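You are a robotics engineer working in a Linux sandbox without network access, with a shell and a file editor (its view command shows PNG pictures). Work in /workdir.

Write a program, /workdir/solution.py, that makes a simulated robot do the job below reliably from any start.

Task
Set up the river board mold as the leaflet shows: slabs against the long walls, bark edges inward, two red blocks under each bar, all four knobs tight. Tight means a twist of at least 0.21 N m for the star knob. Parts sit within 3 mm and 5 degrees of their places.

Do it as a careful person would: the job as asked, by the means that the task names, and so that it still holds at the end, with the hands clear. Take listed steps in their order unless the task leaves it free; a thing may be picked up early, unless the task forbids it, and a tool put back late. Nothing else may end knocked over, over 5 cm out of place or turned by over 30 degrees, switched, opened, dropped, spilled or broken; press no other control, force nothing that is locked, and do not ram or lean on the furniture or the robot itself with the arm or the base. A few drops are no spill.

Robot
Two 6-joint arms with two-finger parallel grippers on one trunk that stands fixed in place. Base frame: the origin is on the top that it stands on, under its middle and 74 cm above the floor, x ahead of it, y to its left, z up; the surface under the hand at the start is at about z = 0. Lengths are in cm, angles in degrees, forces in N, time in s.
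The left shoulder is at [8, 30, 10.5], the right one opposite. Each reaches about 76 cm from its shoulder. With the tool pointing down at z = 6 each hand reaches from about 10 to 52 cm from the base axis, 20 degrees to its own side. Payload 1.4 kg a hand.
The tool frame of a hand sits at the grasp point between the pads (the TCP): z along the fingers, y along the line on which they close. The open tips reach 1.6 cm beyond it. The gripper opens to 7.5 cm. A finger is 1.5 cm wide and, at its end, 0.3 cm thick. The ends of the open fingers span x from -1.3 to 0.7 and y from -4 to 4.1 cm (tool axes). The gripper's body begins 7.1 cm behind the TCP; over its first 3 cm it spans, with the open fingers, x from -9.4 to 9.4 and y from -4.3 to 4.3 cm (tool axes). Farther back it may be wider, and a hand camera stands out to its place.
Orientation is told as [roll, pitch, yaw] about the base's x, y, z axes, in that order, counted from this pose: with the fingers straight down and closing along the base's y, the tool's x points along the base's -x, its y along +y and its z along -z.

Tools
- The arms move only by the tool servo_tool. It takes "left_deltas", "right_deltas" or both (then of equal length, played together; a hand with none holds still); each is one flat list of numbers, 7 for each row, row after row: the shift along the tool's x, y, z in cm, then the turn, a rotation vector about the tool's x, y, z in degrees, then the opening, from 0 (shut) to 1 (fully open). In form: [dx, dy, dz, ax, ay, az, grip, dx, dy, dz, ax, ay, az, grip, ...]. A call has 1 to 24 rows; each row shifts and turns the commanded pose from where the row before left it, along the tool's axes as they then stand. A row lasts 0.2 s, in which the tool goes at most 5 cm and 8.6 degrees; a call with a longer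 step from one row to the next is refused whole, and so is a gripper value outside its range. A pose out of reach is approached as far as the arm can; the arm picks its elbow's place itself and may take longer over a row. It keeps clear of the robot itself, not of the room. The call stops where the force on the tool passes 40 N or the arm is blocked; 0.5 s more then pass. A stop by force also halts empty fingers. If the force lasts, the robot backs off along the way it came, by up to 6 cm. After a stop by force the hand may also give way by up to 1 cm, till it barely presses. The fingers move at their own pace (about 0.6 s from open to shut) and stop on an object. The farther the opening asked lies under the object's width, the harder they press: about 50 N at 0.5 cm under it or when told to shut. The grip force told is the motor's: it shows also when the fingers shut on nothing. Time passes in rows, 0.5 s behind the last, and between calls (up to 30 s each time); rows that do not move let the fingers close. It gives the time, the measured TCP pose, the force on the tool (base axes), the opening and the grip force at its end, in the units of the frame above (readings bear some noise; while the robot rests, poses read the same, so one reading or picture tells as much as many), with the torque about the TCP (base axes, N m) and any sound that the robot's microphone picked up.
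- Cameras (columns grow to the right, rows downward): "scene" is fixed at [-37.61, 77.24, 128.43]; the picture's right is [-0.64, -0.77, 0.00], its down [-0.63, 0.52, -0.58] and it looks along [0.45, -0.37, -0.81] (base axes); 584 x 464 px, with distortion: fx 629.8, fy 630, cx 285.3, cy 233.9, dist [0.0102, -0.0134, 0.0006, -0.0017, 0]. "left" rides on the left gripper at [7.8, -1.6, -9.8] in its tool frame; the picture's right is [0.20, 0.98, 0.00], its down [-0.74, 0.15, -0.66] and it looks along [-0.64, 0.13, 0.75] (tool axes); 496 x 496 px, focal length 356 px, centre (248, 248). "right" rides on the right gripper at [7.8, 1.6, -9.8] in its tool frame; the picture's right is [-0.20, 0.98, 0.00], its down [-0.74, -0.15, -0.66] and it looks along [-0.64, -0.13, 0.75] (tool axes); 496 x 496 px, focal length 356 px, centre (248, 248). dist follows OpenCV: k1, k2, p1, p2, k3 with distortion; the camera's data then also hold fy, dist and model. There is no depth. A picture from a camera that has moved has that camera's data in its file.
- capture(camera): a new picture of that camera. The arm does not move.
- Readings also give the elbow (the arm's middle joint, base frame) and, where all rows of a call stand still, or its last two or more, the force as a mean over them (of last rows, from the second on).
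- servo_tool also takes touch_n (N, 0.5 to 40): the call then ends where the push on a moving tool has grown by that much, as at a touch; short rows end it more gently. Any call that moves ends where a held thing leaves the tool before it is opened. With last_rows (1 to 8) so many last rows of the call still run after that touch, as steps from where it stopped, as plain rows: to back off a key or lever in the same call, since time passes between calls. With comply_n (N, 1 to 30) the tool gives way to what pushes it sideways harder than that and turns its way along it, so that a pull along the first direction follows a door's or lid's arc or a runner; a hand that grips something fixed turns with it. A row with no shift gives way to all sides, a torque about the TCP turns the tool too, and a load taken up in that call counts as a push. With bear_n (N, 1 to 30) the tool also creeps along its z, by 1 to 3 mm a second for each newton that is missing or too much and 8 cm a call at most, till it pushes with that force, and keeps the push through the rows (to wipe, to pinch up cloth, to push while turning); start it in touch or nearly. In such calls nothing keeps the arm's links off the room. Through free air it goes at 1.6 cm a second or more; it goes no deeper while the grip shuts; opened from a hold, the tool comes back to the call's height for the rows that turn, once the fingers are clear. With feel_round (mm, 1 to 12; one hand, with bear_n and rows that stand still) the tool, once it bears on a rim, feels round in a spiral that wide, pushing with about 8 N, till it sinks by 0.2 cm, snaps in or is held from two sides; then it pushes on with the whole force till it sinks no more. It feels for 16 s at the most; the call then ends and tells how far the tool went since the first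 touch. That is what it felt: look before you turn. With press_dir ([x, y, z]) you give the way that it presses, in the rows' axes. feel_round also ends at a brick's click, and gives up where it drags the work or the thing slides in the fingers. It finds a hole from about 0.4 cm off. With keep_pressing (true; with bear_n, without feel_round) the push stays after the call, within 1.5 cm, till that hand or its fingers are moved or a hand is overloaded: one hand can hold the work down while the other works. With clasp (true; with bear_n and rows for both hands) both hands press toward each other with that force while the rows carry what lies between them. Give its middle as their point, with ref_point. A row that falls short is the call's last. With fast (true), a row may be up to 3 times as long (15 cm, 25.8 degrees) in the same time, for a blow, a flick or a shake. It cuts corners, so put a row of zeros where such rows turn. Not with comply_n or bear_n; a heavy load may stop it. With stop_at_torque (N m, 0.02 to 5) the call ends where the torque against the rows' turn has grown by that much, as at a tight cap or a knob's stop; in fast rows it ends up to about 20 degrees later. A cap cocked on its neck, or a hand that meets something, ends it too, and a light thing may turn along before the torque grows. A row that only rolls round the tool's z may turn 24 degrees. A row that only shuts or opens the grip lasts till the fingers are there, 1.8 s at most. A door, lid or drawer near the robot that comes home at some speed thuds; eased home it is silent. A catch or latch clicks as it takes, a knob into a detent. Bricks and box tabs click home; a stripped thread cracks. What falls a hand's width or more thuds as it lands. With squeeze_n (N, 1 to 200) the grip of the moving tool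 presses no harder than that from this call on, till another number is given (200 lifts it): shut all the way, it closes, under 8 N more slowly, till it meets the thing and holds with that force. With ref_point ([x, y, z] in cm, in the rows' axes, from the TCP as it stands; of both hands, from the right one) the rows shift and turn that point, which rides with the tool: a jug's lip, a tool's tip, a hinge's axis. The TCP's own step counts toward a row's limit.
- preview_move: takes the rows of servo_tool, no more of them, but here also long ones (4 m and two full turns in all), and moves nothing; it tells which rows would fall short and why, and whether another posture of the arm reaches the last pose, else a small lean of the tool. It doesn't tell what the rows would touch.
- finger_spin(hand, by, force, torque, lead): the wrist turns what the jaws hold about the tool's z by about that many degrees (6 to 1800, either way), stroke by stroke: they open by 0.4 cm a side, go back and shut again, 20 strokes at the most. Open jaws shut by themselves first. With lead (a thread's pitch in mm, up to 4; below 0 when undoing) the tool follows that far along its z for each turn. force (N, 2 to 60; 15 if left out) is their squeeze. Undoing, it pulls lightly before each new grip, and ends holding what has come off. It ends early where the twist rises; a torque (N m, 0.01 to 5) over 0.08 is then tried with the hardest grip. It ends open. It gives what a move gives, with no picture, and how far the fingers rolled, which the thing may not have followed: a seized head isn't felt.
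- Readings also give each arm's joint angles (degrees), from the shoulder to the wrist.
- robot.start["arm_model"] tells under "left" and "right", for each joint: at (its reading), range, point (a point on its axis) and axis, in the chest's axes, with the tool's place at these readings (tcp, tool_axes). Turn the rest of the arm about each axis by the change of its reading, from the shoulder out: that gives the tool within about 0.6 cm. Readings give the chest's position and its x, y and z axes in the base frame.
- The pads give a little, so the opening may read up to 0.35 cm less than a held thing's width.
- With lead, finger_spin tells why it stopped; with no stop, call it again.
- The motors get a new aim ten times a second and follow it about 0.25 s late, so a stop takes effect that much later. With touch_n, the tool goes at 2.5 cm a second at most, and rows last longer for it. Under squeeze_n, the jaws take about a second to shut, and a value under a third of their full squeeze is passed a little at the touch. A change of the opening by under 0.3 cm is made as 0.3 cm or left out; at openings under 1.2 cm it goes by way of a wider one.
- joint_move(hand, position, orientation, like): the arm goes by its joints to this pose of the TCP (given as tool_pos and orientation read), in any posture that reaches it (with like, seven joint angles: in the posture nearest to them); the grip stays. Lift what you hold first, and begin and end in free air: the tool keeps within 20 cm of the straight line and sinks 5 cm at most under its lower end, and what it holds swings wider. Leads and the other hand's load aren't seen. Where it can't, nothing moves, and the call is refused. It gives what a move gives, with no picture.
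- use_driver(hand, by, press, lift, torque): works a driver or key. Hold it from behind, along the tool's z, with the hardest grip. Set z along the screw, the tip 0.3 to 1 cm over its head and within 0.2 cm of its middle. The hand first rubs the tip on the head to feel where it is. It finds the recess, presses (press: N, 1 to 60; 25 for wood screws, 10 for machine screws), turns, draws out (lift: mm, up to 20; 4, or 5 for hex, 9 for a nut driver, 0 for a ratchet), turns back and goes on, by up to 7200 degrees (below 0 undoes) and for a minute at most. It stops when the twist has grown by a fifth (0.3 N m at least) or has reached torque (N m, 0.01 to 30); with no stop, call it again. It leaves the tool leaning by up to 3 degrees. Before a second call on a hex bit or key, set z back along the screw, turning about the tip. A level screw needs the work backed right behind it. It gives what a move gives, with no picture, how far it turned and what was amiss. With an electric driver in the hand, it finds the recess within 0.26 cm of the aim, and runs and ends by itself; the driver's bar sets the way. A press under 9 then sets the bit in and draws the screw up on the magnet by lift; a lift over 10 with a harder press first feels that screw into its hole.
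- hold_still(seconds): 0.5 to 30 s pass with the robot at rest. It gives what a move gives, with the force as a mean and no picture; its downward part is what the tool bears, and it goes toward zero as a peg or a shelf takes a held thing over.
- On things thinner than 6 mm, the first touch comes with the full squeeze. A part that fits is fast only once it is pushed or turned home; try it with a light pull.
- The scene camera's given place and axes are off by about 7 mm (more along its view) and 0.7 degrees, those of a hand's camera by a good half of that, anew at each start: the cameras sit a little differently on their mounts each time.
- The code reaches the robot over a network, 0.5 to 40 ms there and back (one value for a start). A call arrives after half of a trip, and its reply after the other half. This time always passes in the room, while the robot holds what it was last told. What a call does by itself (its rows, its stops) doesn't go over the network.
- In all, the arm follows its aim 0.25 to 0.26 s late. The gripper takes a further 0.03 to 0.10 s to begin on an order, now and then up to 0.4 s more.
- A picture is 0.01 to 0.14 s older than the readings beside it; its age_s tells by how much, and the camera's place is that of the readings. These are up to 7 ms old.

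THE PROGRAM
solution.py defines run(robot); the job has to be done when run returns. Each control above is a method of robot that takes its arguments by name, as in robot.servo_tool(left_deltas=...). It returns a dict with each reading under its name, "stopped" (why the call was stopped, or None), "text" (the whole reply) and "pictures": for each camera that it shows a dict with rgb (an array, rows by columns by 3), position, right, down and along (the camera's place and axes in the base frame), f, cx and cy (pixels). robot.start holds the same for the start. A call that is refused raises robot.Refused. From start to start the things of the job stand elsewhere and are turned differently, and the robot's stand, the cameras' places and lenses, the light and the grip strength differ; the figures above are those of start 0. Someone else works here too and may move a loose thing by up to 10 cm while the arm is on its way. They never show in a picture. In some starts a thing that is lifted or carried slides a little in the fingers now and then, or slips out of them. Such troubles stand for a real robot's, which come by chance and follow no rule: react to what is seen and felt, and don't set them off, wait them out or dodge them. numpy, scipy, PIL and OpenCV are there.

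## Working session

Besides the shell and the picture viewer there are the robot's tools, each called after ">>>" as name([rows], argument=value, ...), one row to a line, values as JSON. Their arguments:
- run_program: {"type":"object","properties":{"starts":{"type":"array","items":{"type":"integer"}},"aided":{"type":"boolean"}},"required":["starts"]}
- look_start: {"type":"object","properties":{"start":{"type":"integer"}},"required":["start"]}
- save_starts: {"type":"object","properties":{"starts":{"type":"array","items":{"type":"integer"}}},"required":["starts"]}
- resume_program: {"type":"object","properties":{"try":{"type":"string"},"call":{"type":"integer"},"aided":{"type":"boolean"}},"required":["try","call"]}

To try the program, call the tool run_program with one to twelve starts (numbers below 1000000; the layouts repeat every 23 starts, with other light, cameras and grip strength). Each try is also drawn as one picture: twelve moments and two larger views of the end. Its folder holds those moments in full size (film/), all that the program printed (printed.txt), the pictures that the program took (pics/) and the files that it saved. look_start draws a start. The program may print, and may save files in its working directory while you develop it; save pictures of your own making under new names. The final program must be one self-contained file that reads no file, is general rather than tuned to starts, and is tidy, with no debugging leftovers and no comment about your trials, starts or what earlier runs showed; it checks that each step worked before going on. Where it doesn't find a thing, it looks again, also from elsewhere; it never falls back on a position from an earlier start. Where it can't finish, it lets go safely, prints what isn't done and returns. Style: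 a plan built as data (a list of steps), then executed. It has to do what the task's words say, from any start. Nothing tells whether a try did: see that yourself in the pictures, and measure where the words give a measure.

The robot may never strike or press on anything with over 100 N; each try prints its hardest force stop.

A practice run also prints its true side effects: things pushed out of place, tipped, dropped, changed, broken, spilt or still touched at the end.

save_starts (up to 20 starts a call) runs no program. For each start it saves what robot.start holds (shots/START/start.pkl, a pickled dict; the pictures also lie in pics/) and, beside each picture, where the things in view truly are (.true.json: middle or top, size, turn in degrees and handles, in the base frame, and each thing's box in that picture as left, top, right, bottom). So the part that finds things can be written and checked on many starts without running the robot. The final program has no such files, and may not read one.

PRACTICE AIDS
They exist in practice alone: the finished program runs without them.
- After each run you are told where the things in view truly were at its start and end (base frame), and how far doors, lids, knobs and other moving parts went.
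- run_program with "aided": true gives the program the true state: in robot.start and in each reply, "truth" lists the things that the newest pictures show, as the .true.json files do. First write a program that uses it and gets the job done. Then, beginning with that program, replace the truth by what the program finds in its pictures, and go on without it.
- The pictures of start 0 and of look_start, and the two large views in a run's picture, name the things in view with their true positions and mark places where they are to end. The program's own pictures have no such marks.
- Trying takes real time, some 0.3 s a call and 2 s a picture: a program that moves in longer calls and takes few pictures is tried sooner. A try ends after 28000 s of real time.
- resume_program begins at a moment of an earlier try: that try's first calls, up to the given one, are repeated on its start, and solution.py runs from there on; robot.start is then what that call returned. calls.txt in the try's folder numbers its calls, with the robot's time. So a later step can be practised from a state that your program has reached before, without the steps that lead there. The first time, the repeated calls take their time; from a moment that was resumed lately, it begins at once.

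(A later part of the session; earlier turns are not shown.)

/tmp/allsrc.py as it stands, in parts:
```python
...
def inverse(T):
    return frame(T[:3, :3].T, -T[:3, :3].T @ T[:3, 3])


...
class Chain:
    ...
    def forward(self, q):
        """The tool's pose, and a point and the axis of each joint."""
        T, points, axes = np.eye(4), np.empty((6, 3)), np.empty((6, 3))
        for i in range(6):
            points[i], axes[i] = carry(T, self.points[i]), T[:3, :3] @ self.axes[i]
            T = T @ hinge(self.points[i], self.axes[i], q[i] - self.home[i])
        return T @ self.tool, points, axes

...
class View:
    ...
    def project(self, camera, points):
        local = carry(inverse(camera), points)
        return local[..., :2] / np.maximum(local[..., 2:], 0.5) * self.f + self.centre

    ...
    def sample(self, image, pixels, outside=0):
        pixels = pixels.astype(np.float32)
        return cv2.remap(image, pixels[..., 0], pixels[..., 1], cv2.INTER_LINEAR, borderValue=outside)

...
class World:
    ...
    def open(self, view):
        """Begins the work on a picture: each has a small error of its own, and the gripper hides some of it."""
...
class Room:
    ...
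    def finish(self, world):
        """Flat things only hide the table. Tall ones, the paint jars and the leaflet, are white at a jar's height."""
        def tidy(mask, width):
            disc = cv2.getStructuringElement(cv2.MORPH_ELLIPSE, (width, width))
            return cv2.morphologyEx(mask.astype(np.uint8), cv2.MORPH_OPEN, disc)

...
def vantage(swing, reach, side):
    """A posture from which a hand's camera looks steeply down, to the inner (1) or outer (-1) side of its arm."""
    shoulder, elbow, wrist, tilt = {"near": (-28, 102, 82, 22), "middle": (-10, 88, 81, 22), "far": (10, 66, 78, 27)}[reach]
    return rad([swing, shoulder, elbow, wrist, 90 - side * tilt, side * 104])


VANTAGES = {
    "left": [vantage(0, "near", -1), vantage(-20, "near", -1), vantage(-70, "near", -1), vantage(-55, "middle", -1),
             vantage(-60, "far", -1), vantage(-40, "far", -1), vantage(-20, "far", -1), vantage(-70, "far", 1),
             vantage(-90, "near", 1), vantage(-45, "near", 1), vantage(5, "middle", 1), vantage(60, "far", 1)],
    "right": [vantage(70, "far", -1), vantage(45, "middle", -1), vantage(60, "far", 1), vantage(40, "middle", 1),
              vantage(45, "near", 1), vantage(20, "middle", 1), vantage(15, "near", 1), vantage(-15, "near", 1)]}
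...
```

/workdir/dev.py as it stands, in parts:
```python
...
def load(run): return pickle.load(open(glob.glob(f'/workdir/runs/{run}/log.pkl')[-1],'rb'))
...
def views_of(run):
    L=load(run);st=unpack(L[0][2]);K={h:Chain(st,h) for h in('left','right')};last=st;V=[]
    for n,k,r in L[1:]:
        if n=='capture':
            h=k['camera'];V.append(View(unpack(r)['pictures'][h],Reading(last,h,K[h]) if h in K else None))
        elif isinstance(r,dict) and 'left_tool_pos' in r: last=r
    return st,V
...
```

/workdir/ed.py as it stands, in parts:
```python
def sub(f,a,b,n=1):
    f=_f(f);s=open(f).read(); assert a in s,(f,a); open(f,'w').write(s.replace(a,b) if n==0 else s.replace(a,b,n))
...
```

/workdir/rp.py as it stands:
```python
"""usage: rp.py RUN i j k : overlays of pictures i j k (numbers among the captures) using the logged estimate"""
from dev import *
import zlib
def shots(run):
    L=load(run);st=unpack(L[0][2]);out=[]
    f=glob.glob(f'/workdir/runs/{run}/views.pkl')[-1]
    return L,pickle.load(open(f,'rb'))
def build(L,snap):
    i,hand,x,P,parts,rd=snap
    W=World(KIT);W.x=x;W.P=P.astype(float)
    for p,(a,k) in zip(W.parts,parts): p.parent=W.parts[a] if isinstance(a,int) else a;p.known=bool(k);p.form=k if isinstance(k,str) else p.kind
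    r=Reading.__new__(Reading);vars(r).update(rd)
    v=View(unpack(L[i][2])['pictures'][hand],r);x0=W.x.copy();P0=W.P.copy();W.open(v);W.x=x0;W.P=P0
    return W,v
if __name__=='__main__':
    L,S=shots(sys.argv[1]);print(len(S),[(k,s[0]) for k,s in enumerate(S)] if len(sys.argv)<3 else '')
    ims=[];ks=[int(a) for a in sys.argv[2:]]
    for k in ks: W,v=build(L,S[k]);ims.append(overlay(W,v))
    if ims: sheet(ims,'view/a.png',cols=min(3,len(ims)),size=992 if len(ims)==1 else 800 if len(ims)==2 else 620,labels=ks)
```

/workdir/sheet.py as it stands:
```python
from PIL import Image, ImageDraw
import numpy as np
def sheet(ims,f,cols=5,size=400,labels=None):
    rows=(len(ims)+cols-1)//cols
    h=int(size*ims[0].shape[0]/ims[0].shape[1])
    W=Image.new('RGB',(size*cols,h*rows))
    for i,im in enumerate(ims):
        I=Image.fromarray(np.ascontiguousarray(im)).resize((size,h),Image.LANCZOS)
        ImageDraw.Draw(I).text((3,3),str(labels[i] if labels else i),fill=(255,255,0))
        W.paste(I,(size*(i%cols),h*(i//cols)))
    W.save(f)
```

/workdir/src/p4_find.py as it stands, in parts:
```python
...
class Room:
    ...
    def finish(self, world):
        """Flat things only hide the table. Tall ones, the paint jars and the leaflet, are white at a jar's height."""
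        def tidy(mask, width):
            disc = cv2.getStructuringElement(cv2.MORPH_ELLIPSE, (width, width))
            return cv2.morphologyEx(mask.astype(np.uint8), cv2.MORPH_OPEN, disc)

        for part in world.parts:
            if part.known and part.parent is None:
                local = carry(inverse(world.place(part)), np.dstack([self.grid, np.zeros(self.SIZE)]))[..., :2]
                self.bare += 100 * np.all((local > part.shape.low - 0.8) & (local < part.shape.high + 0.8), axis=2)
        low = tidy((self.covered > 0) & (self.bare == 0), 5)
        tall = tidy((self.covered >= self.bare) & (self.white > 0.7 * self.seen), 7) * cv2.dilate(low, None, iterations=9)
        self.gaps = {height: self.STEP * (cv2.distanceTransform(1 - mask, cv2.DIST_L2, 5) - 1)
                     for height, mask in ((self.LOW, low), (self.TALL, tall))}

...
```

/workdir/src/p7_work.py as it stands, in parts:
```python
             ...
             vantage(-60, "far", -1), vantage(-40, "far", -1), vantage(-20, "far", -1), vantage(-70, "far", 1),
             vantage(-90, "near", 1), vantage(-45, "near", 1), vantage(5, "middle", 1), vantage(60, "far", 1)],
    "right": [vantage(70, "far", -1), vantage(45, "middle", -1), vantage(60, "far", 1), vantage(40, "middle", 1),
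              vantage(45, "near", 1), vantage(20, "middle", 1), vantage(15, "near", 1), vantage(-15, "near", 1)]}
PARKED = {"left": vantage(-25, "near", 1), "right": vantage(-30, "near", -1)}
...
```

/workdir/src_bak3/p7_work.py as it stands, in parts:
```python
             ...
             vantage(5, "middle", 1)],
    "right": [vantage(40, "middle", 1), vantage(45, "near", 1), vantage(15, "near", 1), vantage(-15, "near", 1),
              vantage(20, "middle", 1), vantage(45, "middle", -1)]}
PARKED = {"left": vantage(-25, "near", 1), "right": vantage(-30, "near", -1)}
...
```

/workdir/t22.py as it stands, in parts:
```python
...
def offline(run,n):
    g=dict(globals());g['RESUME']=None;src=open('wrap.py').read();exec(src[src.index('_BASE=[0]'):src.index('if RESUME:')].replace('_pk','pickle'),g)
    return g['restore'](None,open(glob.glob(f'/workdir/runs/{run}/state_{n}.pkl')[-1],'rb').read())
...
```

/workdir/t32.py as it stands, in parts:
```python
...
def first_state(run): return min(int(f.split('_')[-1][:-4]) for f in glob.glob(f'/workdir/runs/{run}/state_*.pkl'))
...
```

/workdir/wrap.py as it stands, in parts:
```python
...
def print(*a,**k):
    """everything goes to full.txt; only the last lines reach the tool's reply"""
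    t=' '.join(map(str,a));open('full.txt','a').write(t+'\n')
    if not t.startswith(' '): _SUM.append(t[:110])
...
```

```bash
cd /workdir && sed -n 291,530p src/p7*.py; cat src/p8*.py; cat wrap.py; cat ed.py
```

```text
        self.sight_mold(view)

    def align(self, goal, within, touching=False):
        """Brings the held part to a pose over the mold, by its pictures."""
        arm = self.left
        for _ in range(3):
            arm.settle(self.tool_for(goal), touching=touching)
            self.look_down()
            shift, miss = self.offset(arm.held, goal)
            print('  align',10*shift,10*miss)  #DEV
            if miss[:2].max() < within:
                return

    def sink(self, goal, height):
        """Lowers the held part to a height over its seat with trembling joints. Returns the height that it gets to."""
        arm = self.left
        start, end = arm.aim, arm.reckon(self.tool_for(raised(goal, height)))[0]
        count = max(5, int(apart(start, end)[0] / 0.4))
        aims = [blend(start, end, (i + 1) / count) for i in range(count)] + [end] * 3
        rows = np.arange(len(aims))
        arm.go(arm.shaken(aims, 0.6 * (-1) ** rows * np.minimum(1, rows[::-1] / 4)))
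        shift, miss = self.offset(arm.held, goal)
        print('  sink %.2f'%height,10*shift,10*miss,arm.reading.force)  #DEV
        return shift[2]

    def sweep(self, goal, height, angle, aside=0.0):
        """Drags the held part crosswise over what it has caught on, with a light push, so that it can drop past."""
        arm = self.left
        strokes = np.array([(0, 0), (0, 1), (0, -1), (0, 0), (1, 0), (-1, 0), (0, 0)]) * SWEEP + [aside, 0]
        spots = [goal @ pose(*pose(yaw=angle)[:2, :2] @ stroke, height - 0.65) for stroke in strokes]
        arm.go([arm.reckon(self.tool_for(spot))[0] for spot in spots], pace=0.28)
        print('  sweep',10*self.offset(arm.held, goal)[0])  #DEV

    def insert(self, goal):
        """Leads the held part past its ledges and onto its seat. It never leans on one by more than a few newtons."""
        arm, ledges = self.left, self.left.held.handling.ledges
        height, sweeps = ledges[0] + HOVER, list(SWEEPS)
        self.align(raised(goal, height), within=0.08)
        arm.settle(self.tool_for(raised(goal, ledges[0] - 0.3)), within=0.2, touching=True)
        while sweeps:
            ledge = next((ledge for ledge in ledges if ledge < height + 0.7), 0)
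            before, height = height, self.sink(goal, max(min(height, ledge) - 0.9, -0.55))
            if height < 0.3 or height < 0.45 and ledge == 0:
                return
            if height > before - 0.3:
                height = max(height, min((ledge for ledge in ledges if ledge > height - 0.7), default=0))
                self.align(raised(goal, height + HOVER), within=0.12)
                self.sweep(goal, height, *sweeps.pop(0))
        raise Trouble(f"the {arm.held.kind} does not go in")

    def bring(self, part, seat):
        """Carries the held part to well over its seat, and returns the pose that it is to take there."""
        arm, entry = self.left, part.handling.ledges[0]
        ease, goal = self.planner.seat_ease(part, self.grasp_of(arm), seat)
        if not ease:
            raise Trouble(f"the {part.kind} cannot be seated as it is held")
        self.travel_over(arm, self.tool_for(raised(goal, entry + HOVER)), 1.5)
        self.look_down()
        return goal

    def release(self, goal):
        """Lets go of a seated part, as widely as there is room, and draws the fingers up."""
        arm, part = self.left, self.left.held
        openings = np.minimum(arm.reading.opening + np.array([3.4, 2.4, 1.5, 0.7]), FULLY_OPEN)
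        roomy = (o for o in openings if self.planner.hand_clearance(arm, raised(arm.tool(), 0.5), o, part) > 0.4)
        self.let_go(arm, next(roomy, openings[-1]), self.world.base, goal, SEATED)
        arm.lift(max(3.0, part.handling.ledges[0] + 0.5))

    def fit(self, part, seat):
        """Lowers a wall or a bar onto its seat."""
        goal = self.bring(part, seat)
        self.insert(goal)
        self.release(goal)

    def lay(self, goal):
        """Brings the held part exactly over its seat, all but touching it, and lets it go."""
        part, above = self.left.held, raised(goal, 0.06)
        self.align(above, within=0.08, touching=True)
        print('  laid',10*self.offset(part, goal)[0],TRU(self,part,goal))  #DEV
        if self.offset(part, above)[1].max() > 0.4:
            raise Trouble(f"the {part.kind} does not get down to its place")
        self.release(goal)

    def lay_block(self, part, seat):
        goal = self.bring(part, seat)
        self.align(raised(goal, HOVER), within=0.2)
        self.lay(goal)

    def lay_slab(self, part, seat):
        """Leads a slab between the end walls, first one end and then the other, and lays it down."""
        goal = self.bring(part, seat)
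        way = [goal @ pose(x, 0, height, pitch=-SLAB_TILT) for x, height in SLAB_WAY]
        self.align(way[0], within=0.15)
        for T in way[1:]:
            self.left.settle(self.tool_for(T), within=0.2, touching=True)
        self.look_down()
        print('  between',10*self.offset(part, way[-1])[1])  #DEV
        if self.offset(part, way[-1])[1][2] > 0.4:
            raise Trouble(f"the {part.kind} has caught on an end wall")
        self.lay(goal)

    # ---- checking

    def inspect(self, part, seat):
        """Looks at a part in the mold. Returns how far it is off its seat, like offset."""
        arm, world, expected = self.left, self.world, pose(*self.world.x[part.slot])
        goal = min(alike(part, seat), key=lambda T: apart(T, expected)[1])
        if apart(arm.tool(), world.place(part))[0] > 12:
            grasp = max(grasps(part, 0), key=lambda grasp: arm.reckon(world.place(part) @ grasp)[2])
            self.travel_over(arm, world.place(part) @ grasp, 4.0)
        arm.opening = FULLY_OPEN
        arm.lift(2.0)
        view = arm.picture()
        part.known = False
        self.sight_mold(view)
        flat = part.kind == "block" or "slab" in part.kind
        world.put(part, world.base, expected, 0)
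        if not world.follow(view, [part], [lying(0.35, rad(1.5)), lying(0.9, rad(4))] if flat else [SEATED, 4 * SEATED], 0.6):
            part.known, part.seat = False, None
            raise Trouble(f"the {part.kind} does not show at its place")
        shift, miss = self.offset(part, goal)
        print(' INSPECT',part.kind,10*shift,10*miss,TRU(self,part,goal))  #DEV
        return shift, miss

    def check(self, part, seat):
        """Makes sure that a part sits right. If it does not, it is to be taken and seated again."""
        shift, miss = self.inspect(part, seat)
        aside, above = LEEWAY[part.kind]
        if np.linalg.norm(shift[:2]) > aside or miss[2] > above:
            part.seat = None
            raise Trouble(f"the {part.kind} is off its place")

    def push(self, part, home):
        """Pushes a slab by its bark edge, with shut fingers, from where it lies to this pose against the wall."""
        arm, world, handling = self.left, self.world, part.handling
        bark = pose(handling.middle[0], SLAB_BACK - handling.width - 0.4, 0.6 + FINGER_TIP)
        start, end = world.place(part) @ bark, world.place(world.base) @ home @ bark
        spin = max((DOWN, pose(yaw=np.pi) @ DOWN), key=lambda T: arm.reckon(end @ T)[2] - apart(end @ T, arm.tool())[1])
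        start = frame(end[:3, :3], start[:3, 3])
        arm.opening = 0
        self.travel_over(arm, start @ pose(y=-0.6) @ spin, 3.5)
        for height in (1.8, 0.0):
            arm.settle(start @ pose(0, -0.6, height) @ spin, within=0.2)
        for T in (start, end):
            arm.settle(T @ pose(y=0.25) @ spin, within=0.15, touching=True)
        print('  push',numbers(inverse(end)@arm.tool())[:3],arm.reading.force)  #DEV
        arm.glide(end @ pose(y=-0.8) @ spin, pace=0.6)
        arm.lift(3.5)
        world.put(part, world.base, home, SEATED)

    def push_home(self, part, seat):
        """Pushes a slab till it lies against the long wall, midway between the end walls."""
        home = seat @ pose(y=SLAB_GAP)
        for _ in range(5):
            shift, _ = self.inspect(part, home)
            if abs(shift[0]) < 0.17 and shift[1] > -0.12:
                return
            self.push(part, home)
        if np.linalg.norm(self.inspect(part, home)[0]) > 0.3:
            raise Trouble(f"the {part.kind} does not lie against the wall")

    # ---- screwing

    def twist(self, stud, tool, angle, step):
        """Turns the tool clockwise about a stud. Returns the angle that it got through, and whether the twist stopped it."""
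        arm, before = self.left, heading(self.left.reading.tool)
        aims = [arm.reckon(stud @ pose(yaw=-yaw) @ tool)[0] for yaw in np.arange(step, angle + 1e-6, step)]
        stop = arm.play(aims, stop_at_torque=KNOB_TORQUE)
        turned = wrap(before - heading(arm.reading.tool) - np.pi / 2) + np.pi / 2
        print('  twist %.0f'%np.degrees(turned),10*(inverse(stud)@arm.tool())[:3,3],arm.reading.force,arm.reading.opening,stop)  #DEV
        return turned, bool(stop) and "torque" in stop

    def start_thread(self, part, seat):
        """Sets the held knob on its stud and turns it till it withstands a light pull."""
        arm, world, entry = self.left, self.world, part.handling.ledges[0]
        tool, angle, opening = self.planner.stroke(part, seat)
        for way in rad([0, 45, 180, 225, 90, 135]):
            goal = seat @ pose(yaw=heading(tool) - heading(self.grasp_of(arm)))
            self.travel_over(arm, self.tool_for(raised(goal, entry + HOVER)), 0.5)
            self.look_down()
            self.align(raised(goal, entry + HOVER), within=0.07)
            arm.glide(self.tool_for(raised(goal, 0.5)), pace=0.2)
            if self.offset(part, goal)[0][2] > entry - 0.4:
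                self.sweep(goal, entry - 0.2, way)
            arm.glide(self.tool_for(raised(goal, 0.2)), pace=0.2)
            print('  on stud',10*self.offset(part, goal)[0])  #DEV
            if np.linalg.norm(self.offset(part, goal)[0][:2]) < 0.5:
                part.turned, _ = self.twist(world.place(world.base) @ goal, raised(self.grasp_of(arm), 0.2), angle, TWIST_STEP)
                low = arm.tool()
                arm.play([arm.reckon(raised(low, 1.8))[0]], pace=0.3)
                print('  pull',10*(arm.tool()-low)[:3,3],arm.reading.force)  #DEV
                if arm.tool()[2, 3] - low[2, 3] < 0.6:
                    arm.play([arm.reckon(low)[0]])
                    return self.let_go(arm, opening, world.base, seat, SEATED)
            arm.lift(1.5)
        raise Trouble("the knob does not take to its thread")

    def regrip(self, stud, tool, opening):
        """Opens the fingers round a knob, turns back and takes the knob again."""
        arm = self.left
        arm.grip(opening)
        if apart(arm.tool(), stud @ tool)[0] > 1.5:
            self.travel_over(arm, stud @ tool, 3.0)
            self.sight_mold(arm.picture())
        back = wrap(heading(stud @ tool) - heading(arm.tool()) - np.pi / 2) + np.pi / 2
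        yaws = np.linspace(back, 0, int(abs(back) / TWIST_STEP) + 1, endpoint=False)[1:]
        arm.go([arm.reckon(stud @ pose(z=0.6, yaw=-yaw) @ tool)[0] for yaw in yaws])
        arm.settle(stud @ tool, within=0.4)
        arm.grip(0)
        if abs(arm.reading.opening - HANDLING["knob"].width) > 0.6:
            raise Trouble("the fingers have missed the knob")

    def tighten(self, part, seat):
        """Runs a knob down, stroke by stroke, till the twist has stopped the hand twice in a row."""
        arm, world = self.left, self.world
        tool, angle, opening = self.planner.stroke(part, seat)
        while part.turned < 2 * THREAD:
            stud = world.place(world.base) @ seat
            self.regrip(stud, tool, opening)
            turned, stopped = self.twist(stud, tool, angle, TWIST_STEP)
            part.turned += turned
            if stopped and self.twist(stud, pose(yaw=-turned) @ tool, rad(16), rad(2))[1]:
                break
        else:
            raise Trouble("the knob does not get tight")
        print(' TIGHT %.0f'%np.degrees(part.turned))  #DEV
        goal = seat @ pose(yaw=heading(inverse(stud) @ arm.tool() @ DOWN))
        world.put(part, world.base, goal, SEATED)
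        arm.grip(opening)
        arm.lift(3.0)
        if part.turned < 0.8 * THREAD and self.inspect(part, goal)[0][2] > 0.3:
            raise Trouble("the knob is stuck above its bar")


# ---------------------------------------------------------------- the plan

# A step seats parts of these kinds: one skill gets a held part onto a seat, the other finishes and checks it.
Step = namedtuple("Step", "name kinds seats place finish")
ACROSS = np.pi / 2
TRIES = 5

PLAN = [
    Step("long walls over the studs", ["long wall"],
         [pose(yaw=side) @ pose(0, STUD_Y, PLATE_TOP) for side in (0, np.pi)], Workshop.fit, Workshop.check),
    Step("end walls in the slots", ["end wall"],
         [pose(x, 0, PLATE_TOP, yaw=ACROSS) for x in (-SLOT_X, SLOT_X)], Workshop.fit, Workshop.check),
    Step("slabs against the long walls", ["walnut slab", "maple slab"],
         [pose(yaw=side) @ pose(0, WALL_FACE - SLAB_BACK - SLAB_GAP, PLATE_TOP) for side in (0, np.pi)],
         Workshop.lay_slab, Workshop.push_home),
    Step("blocks on the slabs", ["block"],
         [pose(x, y, SLAB_TOP) for x in (-STUD_X, STUD_X) for y in (-BLOCK_Y, BLOCK_Y)], Workshop.lay_block, Workshop.check),
    Step("bars over the studs", ["bar"],
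         [pose(x, 0, WALL_TOP, yaw=ACROSS) for x in (-STUD_X, STUD_X)], Workshop.fit, Workshop.check),
    Step("knobs tight", ["knob"],
         [pose(x, y, BAR_TOP) for x in (-STUD_X, STUD_X) for y in (-STUD_Y, STUD_Y)], Workshop.start_thread, Workshop.tighten),
]


def carry_out(shop, step):
    """Seats the parts of one step, the nearest first, and tries again after a trouble. Tells whether all sit."""
    parts = [part for part in shop.world.parts if part.kind in step.kinds]
    failures = dict.fromkeys(parts, 0)
    while not all(part.done for part in parts):
        checkpoint(shop)  #DEV
        part = min((part for part in parts if not part.done), key=lambda part: (failures[part], shop.remoteness(part)))
        if failures[part] == TRIES:
            return False
        try:
            if part.seat is None:
                free = [i for i in range(len(step.seats)) if all(other.seat != i for other in parts)]
                index = free[shop.fetch(part, [step.seats[i] for i in free])]
                step.place(shop, part, step.seats[index])
                part.seat = index
            step.finish(shop, part, step.seats[part.seat])
            part.done = True
        except (Trouble, shop.robot.Refused) as trouble:
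            print(f"Trouble with the {part.kind}: {trouble}")
            failures[part] += 1
            checkpoint(shop,'trouble')  #DEV
            shop.recover()
    return True


def run(robot):
    np.set_printoptions(precision=2,suppress=True,linewidth=200)  #DEV
    shop, steps = Workshop(robot), list(PLAN)
    try:
        shop.survey()
        while steps and carry_out(shop, steps[0]):
            steps.pop(0)
        shop.park()
    except (Trouble, robot.Refused) as trouble:
        print("Trouble:", trouble)
        shop.recover()
    print("Not done: " + "; ".join(step.name for step in steps) if steps else "The mold is set up.")
    FINAL(shop)  #DEV


# ======== DEV WRAPPER
import pickle as _pk, time as _tm, traceback as _tb
def _pack(r):
    r=dict(r);r.pop('truth',None) if False else None
    if r.get('pictures'): r['pictures']={k:dict(p,rgb=cv2.imencode('.png',p['rgb'])[1]) for k,p in r['pictures'].items()}
    return r
class _Log:
    def __init__(s,robot): s.robot=robot;s.start=robot.start;s.Refused=robot.Refused;s.log=[('start',{},_pack(robot.start))];s.t=0
    def __getattr__(s,name):
        def f(**k):
            t=_tm.time()
            try: r=getattr(s.robot,name)(**k)
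            except s.Refused as e: s.log.append((name,k,str(e)));raise
            s.t+=_tm.time()-t;s.log.append((name,k,_pack(r)));return r
        return f
_run=run
def run(robot):
    L=_Log(robot);t=_tm.time()
    try: _run(L)
    except SystemExit: pass
    except Exception: print(_tb.format_exc()[-500:])
    _flush();_pk.dump(_VIEWS,open('views.pkl','wb'));_pk.dump(L.log,open('log.pkl','wb'))
    print('calls',len(L.log),'pics',sum(l[0]=='capture' for l in L.log),'real %.0f robot %.0f'%(_tm.time()-t,L.t))
    _print(' | '.join(_SUM if len(_SUM)<13 else _SUM[:8]+['...%d'%len(_SUM)]+_SUM[-4:]))
_SUM=[];_lines=[];_print=print
def print(*a,**k):
    """everything goes to full.txt; only the last lines reach the tool's reply"""
    t=' '.join(map(str,a));open('full.txt','a').write(t+'\n')
    if not t.startswith(' '): _SUM.append(t[:110])
# ---- checkpoints for resume_program
RESUME=globals().get('RESUME')
def checkpoint(shop,tag=''):
    W=shop.world;n=len(shop.robot.log)-1+_BASE[0]
    ix=lambda p: W.parts.index(p) if isinstance(p,Part) else p
    S=dict(x=W.x,P=W.P,parts=[(ix(p.parent),p.known,p.seat,{k:v for k,v in vars(p).items() if k not in('parent','known','seat','shape','slot','kind')}) for p in W.parts],room={k:v for k,v in vars(shop.room).items() if k!='grid'},
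           arms={h:dict(aim=a.aim,opening=a.opening,held=ix(a.held),grasp=a.grasp,chain=vars(a.chain),reading=vars(a.reading)) for h,a in shop.arms.items()})
    import zlib;open('state_%d.pkl'%n,'wb').write(zlib.compress(_pk.dumps(S)))
    print(' == checkpoint',n,tag,'t=%.0f'%next(l[2]['time_s'] for l in shop.robot.log[::-1] if isinstance(l[2],dict) and 'time_s' in l[2]))
_BASE=[0]
def restore(robot,blob):
    import zlib;S=_pk.loads(zlib.decompress(blob))
    shop=Workshop.__new__(Workshop);shop.robot=robot;W=shop.world=World(KIT);shop.room=Room();vars(shop.room).update(S['room'])
    W.x,W.P=S['x'],S['P'];px=lambda i: W.parts[i] if isinstance(i,int) else i
    for p,(a,k,s,e) in zip(W.parts,S['parts']): p.parent,p.known,p.seat=px(a),k,s;vars(p).update(e)
    shop.arms={}
    for h,d in S['arms'].items():
        a=shop.arms[h]=Arm.__new__(Arm);a.robot,a.hand,a.world=robot,h,W
        a.chain=Chain.__new__(Chain);vars(a.chain).update(d['chain']);a.reading=Reading.__new__(Reading);vars(a.reading).update(d['reading'])
        a.grasp=d.get('grasp');a.aim,a.opening,a.held=d['aim'],d['opening'],px(d['held'])
    shop.left=shop.arms['left'];shop.planner=Planner(W,shop.room,shop.arms)
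    return shop
if RESUME:
    import base64;_BASE[0]=RESUME[0];_W=Workshop
    def _new(robot):
        global Workshop
        Workshop=_W;s=restore(robot,base64.b64decode(RESUME[1]));s.survey=lambda:None;return s
    Workshop=_new
# ---- the estimate after each picture, for rp.py
_VIEWS=[];_PEND=[]
def _flush():
    while _PEND:
        i,arm,v=_PEND.pop();W=arm.world
        _VIEWS.append((i,arm.hand,W.x.copy(),W.P.astype('float32'),[(W.parts.index(p.parent) if isinstance(p.parent,Part) else p.parent,p.known and p.form) for p in W.parts],vars(v.reading)))
_pic,_play=Arm.picture,Arm.play
def _picture(self):
    _flush();v=_pic(self);_PEND.append((len(self.robot.log)-1,self,v));print('    [pic %d]'%len(_VIEWS));return v
def _playing(self,*a,**k): _flush();return _play(self,*a,**k)
Arm.picture,Arm.play=_picture,_playing
# ---- truth, in aided runs
_NAMES={'mold base':'base','long white wall':'long wall','yellow end wall':'end wall','clamp bar':'bar','dark walnut slab':'walnut slab','pale maple slab':'maple slab','red block':'block','star knob':'knob'}
def _things(r):
    T=r.get('truth') if isinstance(r,dict) else None
    return (T['things'] if isinstance(T,dict) else T) or []
def TRU(shop,part,goal):
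    T=_things(shop.robot.log[-1][2]);b=[t for l in shop.robot.log[::-1][:60] for t in _things(l[2]) if t['name']=='mold base']
    c=[t for t in T if _NAMES.get(t['name'])==part.kind]
    if not b or not c: return ''
    B=pose(*b[0]['centre'][:2],0,yaw=rad(b[0]['yaw']))
    B=min((B,B@pose(yaw=np.pi)),key=lambda A:apart(A,shop.world.place(shop.world.base))[1])
    return 'true',min((10*(carry(inverse(B@goal),t['centre'])-[0,0,part.shape.height/2]) for t in c),key=np.linalg.norm)
def FINAL(shop): pass
def sub(f,a,b,n=1):
    f=_f(f);s=open(f).read(); assert a in s,(f,a); open(f,'w').write(s.replace(a,b) if n==0 else s.replace(a,b,n))
def between(f,a,b,t):
    f=_f(f);s=open(f).read();i=s.index(a);j=s.index(b,i) if b else len(s);open(f,'w').write(s[:i]+t+s[j:])
import glob
def _f(f): return glob.glob('/workdir/src/p%s*.py'%f)[0] if isinstance(f,int) else f
```

```bash
cd /workdir && cp -r src src_bak4 && cat t59.py && cat t22.py && cat dev.py && ls runs | tail -30 && ls runs/034_start59 | head -20
```

```text
from t22 import *
from t32 import first_state
import os
def jars(s):
    T={}
    for f in glob.glob(f'/workdir/shots/{s%23}/pics/*.true.json'):
        for t in json.load(open(f))['things']:
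            if 'jar' in t['name']: T[t['name']]=t
    return T
ims=[]
for run in sorted(g[5:] for a in sys.argv[1:] for g in glob.glob('runs/'+a)):
    S=offline(run,first_state(run));R=S.room
    im=np.full((*R.SIZE,3),255,'uint8');im[R.bare>0]=(200,220,255);low=R.gaps[R.LOW]<0;im[low]=(120,160,120);im[low&(R.seen==0)]=(250,200,0);im[R.gaps[R.TALL]<0]=(200,60,60)
    for p in S.world.parts:
        if p.known: cv2.polylines(im,[np.rint((carry(S.world.place(p),np.c_[p.shape.outline,0*p.shape.outline[:,0]])[:,:2]-R.ORIGIN)/R.STEP).astype('int32')],True,(0,0,0),1)
    im=np.ascontiguousarray(im.transpose(1,0,2)[::-1,::-1])[10:190];cv2.putText(im,run[-2:],(150,170),0,.5,(0,0,0));ims.append(im)
while len(ims)%4: ims.append(ims[0]*0)
cv2.imwrite('view/a.png',np.vstack([np.hstack(ims[i:i+4]) for i in range(0,len(ims),4)])[...,::-1])
from dev import *
import zlib
def offline(run,n):
    g=dict(globals());g['RESUME']=None;src=open('wrap.py').read();exec(src[src.index('_BASE=[0]'):src.index('if RESUME:')].replace('_pk','pickle'),g)
    return g['restore'](None,open(glob.glob(f'/workdir/runs/{run}/state_{n}.pkl')[-1],'rb').read())
if __name__=='__main__':
    S=offline('015_start3',237);W=S.world;P=S.planner;part=W.parts[4];print(part.kind,numbers(W.place(part)),numbers(W.place(W.base)))
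    print(len(P.takes(part)))
    for seat in PLAN[2].seats:
        for g in grasps(part,0):
            T=W.place(W.base)@seat@g;_,q,room=S.left.reckon(T)
            print(P.seat_ease(part,g,seat)[0],np.degrees(q),P.hand_clearance(S.left,T,3.67+.6,part))
import sys,pickle,glob,time,json
import numpy as np
np.set_printoptions(precision=2,suppress=True,linewidth=220)
_src=''.join(open(f).read() for f in sorted(glob.glob('/workdir/src/p*.py')))
open('/tmp/allsrc.py','w').write(_src)
exec(compile(_src,'/tmp/allsrc.py','exec'))
from sheet import sheet
def overlay(W,view,parts=None,s=2):
    im=cv2.resize(view.rgb,None,fx=s,fy=s,interpolation=cv2.INTER_CUBIC)
    m=cv2.resize(view.clear,None,fx=s,fy=s)==0; im[m]=(im[m]*0.8+[0,0,40]).astype('uint8')
    parts=parts if parts is not None else W.in_view(view)
    if parts:
        S=W.sight(view,parts)
        if len(S.pixels):
            st,off=view.edges(S,4)
            ok=((st>0.25)&(np.abs(off)<1.3)).any(1)
            for p,o in zip(S.pixels,ok): cv2.circle(im,tuple(int(v*16) for v in (p+0.5)*s-0.5),12*s//2+4,(0,255,0) if o else (255,0,255),-1,cv2.LINE_AA,4)
    return im
def truth_pose(t):
    n=t['name'];x,y,z=t['centre'];a=rad(t['yaw'])
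    k={'mold base':'base','long white wall':'long wall','yellow end wall':'end wall','clamp bar':'bar','dark walnut slab':'walnut slab','pale maple slab':'maple slab','red block':'block','star knob':'knob'}.get(n)
    if k in('end wall','bar'): a+=np.pi/2
    if k=='knob': a+=np.pi/6
    return k,pose(x,y,t['foot_top_z'][0],0,0,a)

def unpack(r):
    if isinstance(r,dict) and r.get('pictures'): r=dict(r,pictures={k:dict(p,rgb=cv2.imdecode(p['rgb'],1)) for k,p in r['pictures'].items()})
    return r
def load(run): return pickle.load(open(glob.glob(f'/workdir/runs/{run}/log.pkl')[-1],'rb'))
class EndOfLog(BaseException): pass
class Replay:
    class Refused(Exception): pass
    def __init__(s,run,strict=True): s.log=load(run);s.start=unpack(s.log[0][2]);s.i=0;s.strict=strict
    def __getattr__(s,name):
        def f(**k):
            s.i+=1
            if s.i>=len(s.log) or s.log[s.i][0]!=name: raise EndOfLog(f'{s.i} {name}')
            r=s.log[s.i][2]
            if isinstance(r,str): raise s.Refused(r)
            return unpack(r)
        return f
def views_of(run):
    L=load(run);st=unpack(L[0][2]);K={h:Chain(st,h) for h in('left','right')};last=st;V=[]
    for n,k,r in L[1:]:
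        if n=='capture':
            h=k['camera'];V.append(View(unpack(r)['pictures'][h],Reading(last,h,K[h]) if h in K else None))
        elif isinstance(r,dict) and 'left_tool_pos' in r: last=r
    return st,V
def truths(s):
    T={}
    for f in glob.glob(f'/workdir/shots/{s%23}/pics/*.true.json'):
        for t in json.load(open(f))['things']: T[(t['name'],tuple(t['centre']))]=t
    return [a for a in map(truth_pose,T.values()) if a[0]]
def checkpoint(*a): pass
def TRU(*a): return ''
def FINAL(*a): pass
029_start33
029_start34
029_start45
030_start46
030_start47
030_start48
030_start49
030_start50
030_start51
030_start52
030_start53
030_start54
030_start55
030_start56
030_start57
031_start54
032_start54
033_start50
034_start58
034_start59
034_start60
034_start61
034_start62
034_start63
034_start64
034_start65
034_start66
034_start67
034_start68
034_start77
calls.txt
film
film.png
full.txt
log.pkl
pics
printed.txt
solution.py
state_1032.pkl
state_129.pkl
state_200.pkl
state_250.pkl
state_296.pkl
state_366.pkl
state_416.pkl
state_461.pkl
state_463.pkl
state_48.pkl
state_494.pkl
state_522.pkl
```

```bash
cd /workdir && cat > t60.py <<'E'
from dev import *
ims=[]
for run,idx in (('034_start58',[11]),('034_start60',[11]),('034_start62',[11]),('034_start67',[11]),('034_start59',[16,17,18,19]),):
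    st,V=views_of(run)
    for i in idx: ims.append(cv2.resize(V[i].rgb,(330,330)))
cv2.imwrite('view/a.png',np.vstack([np.hstack(ims[:4]),np.hstack(ims[4:8])])[...,::-1])
E
python3 t60.py; python3 - <<'E'
import glob,json
for s in range(23):
    T={}
    for f in glob.glob(f'/workdir/shots/{s}/pics/*.true.json'):
        for t in json.load(open(f))['things']:
            if 'jar' in t['name'] : T[t['name']]=t['centre'][:2]
    print(s,T)
E
```

```text
0 {}
1 {}
2 {}
3 {}
4 {}
5 {}
6 {}
7 {}
8 {}
9 {}
10 {}
11 {}
12 {}
13 {'green paint jar': [43.0, -40.0]}
14 {}
15 {}
16 {}
17 {}
18 {}
19 {}
20 {}
21 {}
22 {}
```

View /workdir/view/a.png

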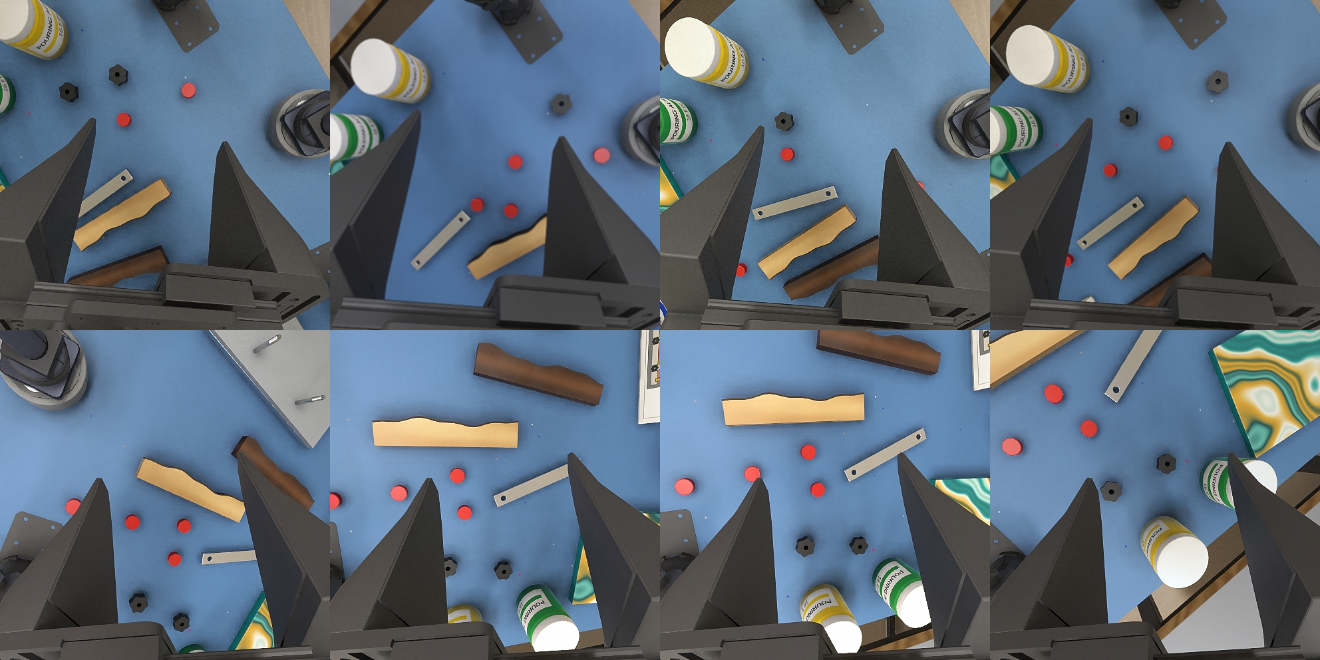

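```bash
cd /workdir && cat > t60.py <<'E'
from dev import *
ims=[]
for run,idx in (('034_start58',[2,3,4,5]),('034_start62',[2,3,4,5])):
    st,V=views_of(run)
    for i in idx: ims.append(cv2.resize(V[i].rgb,(330,330)))
cv2.imwrite('view/a.png',np.vstack([np.hstack(ims[:4]),np.hstack(ims[4:8])])[...,::-1])
E
python3 t60.py
```

```text
(no output)
```

View /workdir/view/a.png

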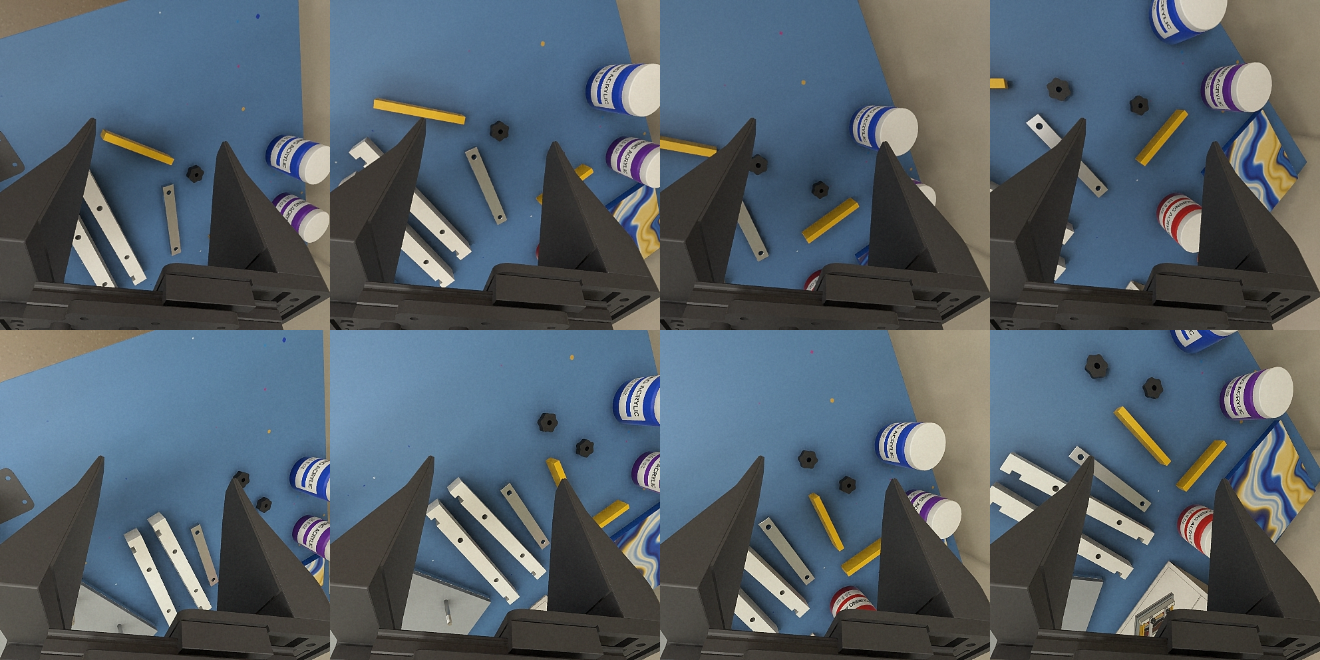

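```bash
cd /workdir && cat > t61.py <<'E'
from t22 import *
from t32 import first_state
run='034_start59'
S=offline(run,first_state(run));W=S.world;R=S.room
st,V=views_of(run)
ref={'left':V[0],'right':V[-1]}
def cover(hand,q):
    v=ref[hand];W.open(v);arm=S.arms[hand]
    mount=inverse(v.reading.tool)@v.told;cam=arm.chain.forward(q)[0]@mount
    hi=v.project(cam,np.dstack([R.grid,np.full(R.SIZE,10.2)]))
    near=np.linalg.norm(R.grid-cam[:2,3],axis=2)<1.3*cam[2,3]
    return near*v.sample(cv2.erode(v.clear,None,iterations=10),hi)
seen=sum(cover(h,q) for h in VANTAGES for q in VANTAGES[h])
zone=np.zeros(R.SIZE,bool)
for h in VANTAGES:
    d=R.grid-S.arms[h].chain.foot;r=np.linalg.norm(d,axis=2)
    zone|=(r<(66 if h=='left' else 52))&(R.grid[...,0]>14)&(R.grid[...,1]>-52)&(R.grid[...,1]<95)
def show(seen):
    im=np.full((*R.SIZE,3),255,'uint8');im[seen==1]=(250,220,120);im[seen>=2]=(150,220,150);im[zone&(seen==0)]=(220,60,60)
    return np.ascontiguousarray(im.transpose(1,0,2)[::-1,::-1])
ims=[show(seen)]
C={(h,s,r,d):cover(h,vantage(s,r,d)) for h in VANTAGES for s in range(-80,81,5) for r in('near','middle','far') for d in(-1,1)}
for k in range(5):
    gain=lambda c:np.sum(zone*c*(3*(seen==0)+(seen==1)))
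    b=max(C,key=lambda k:gain(C[k]));print(b,gain(C[b]));seen=seen+C[b];ims.append(show(seen))
cv2.imwrite('view/a.png',np.vstack([np.hstack(ims[:3]),np.hstack(ims[3:])])[...,::-1])
E
python3 t61.py
```

```text
('right', -5, 'near', -1) 5796
('left', -5, 'far', 1) 3548
('right', -5, 'middle', -1) 2154
('left', -25, 'far', 1) 2031
('right', 25, 'far', 1) 1241
```

View /workdir/view/a.png

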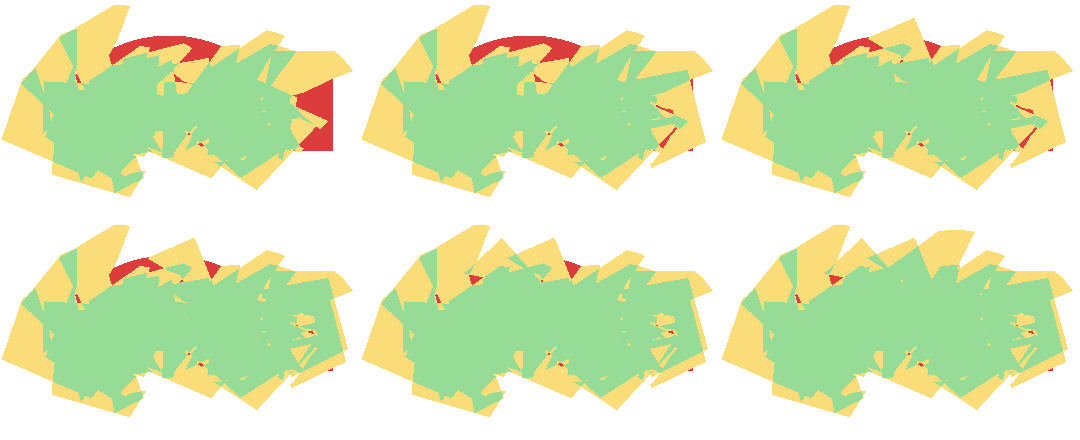

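```bash
cd /workdir && python3 - <<'E'
from ed import *
sub(4,'''        tall = tidy((self.covered >= self.bare) & (self.white > 0.7 * self.seen), 7) * cv2.dilate(low, None, iterations=9)
''','''        tall = tidy((self.white > 0.7 * self.seen) & ((self.covered >= 0.3 * self.bare) | (self.white > 1)), 7)
''')
sub(7,'''vantage(-45, "near", 1), vantage(5, "middle", 1), vantage(60, "far", 1)],''','''vantage(-45, "near", 1), vantage(-5, "far", 1), vantage(5, "middle", 1),
             vantage(60, "far", 1)],''')
sub(7,'''vantage(15, "near", 1), vantage(-15, "near", 1)]}''','''vantage(15, "near", 1), vantage(-15, "near", 1),
              vantage(-5, "middle", -1), vantage(-5, "near", -1)]}''')
sub('t59.py',"R=S.room\n","R=S.room;R.finish(S.world)\n")
E
python3 t59.py '030_*' '034_*'
```

```text
(no output)
```

View /workdir/view/a.png

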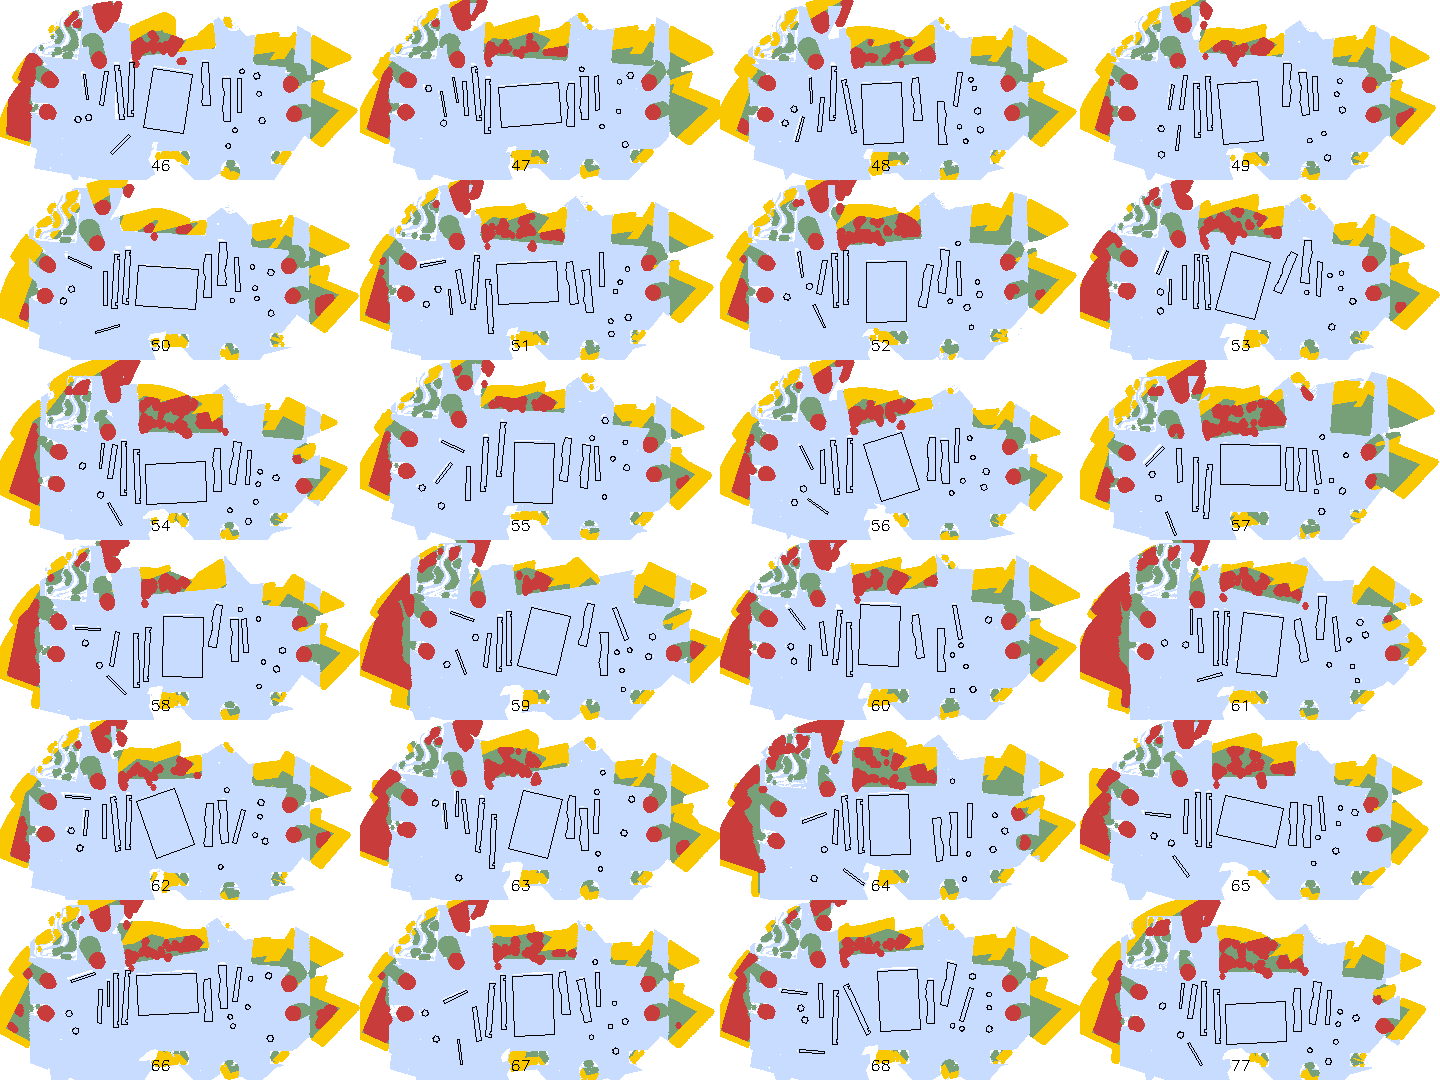

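```bash
cd /workdir && python3 - <<'E'
from ed import *
sub(4,'''((self.covered >= 0.3 * self.bare) | (self.white > 1)), 7)''','''(self.covered >= 0.3 * self.bare), 7)''')
sub('t59.py',"[10:190]","[30:160]");sub('t59.py',"(150,170)","(150,125)")
E
python3 t59.py '030_*' '034_*'
```

```text
(no output)
```

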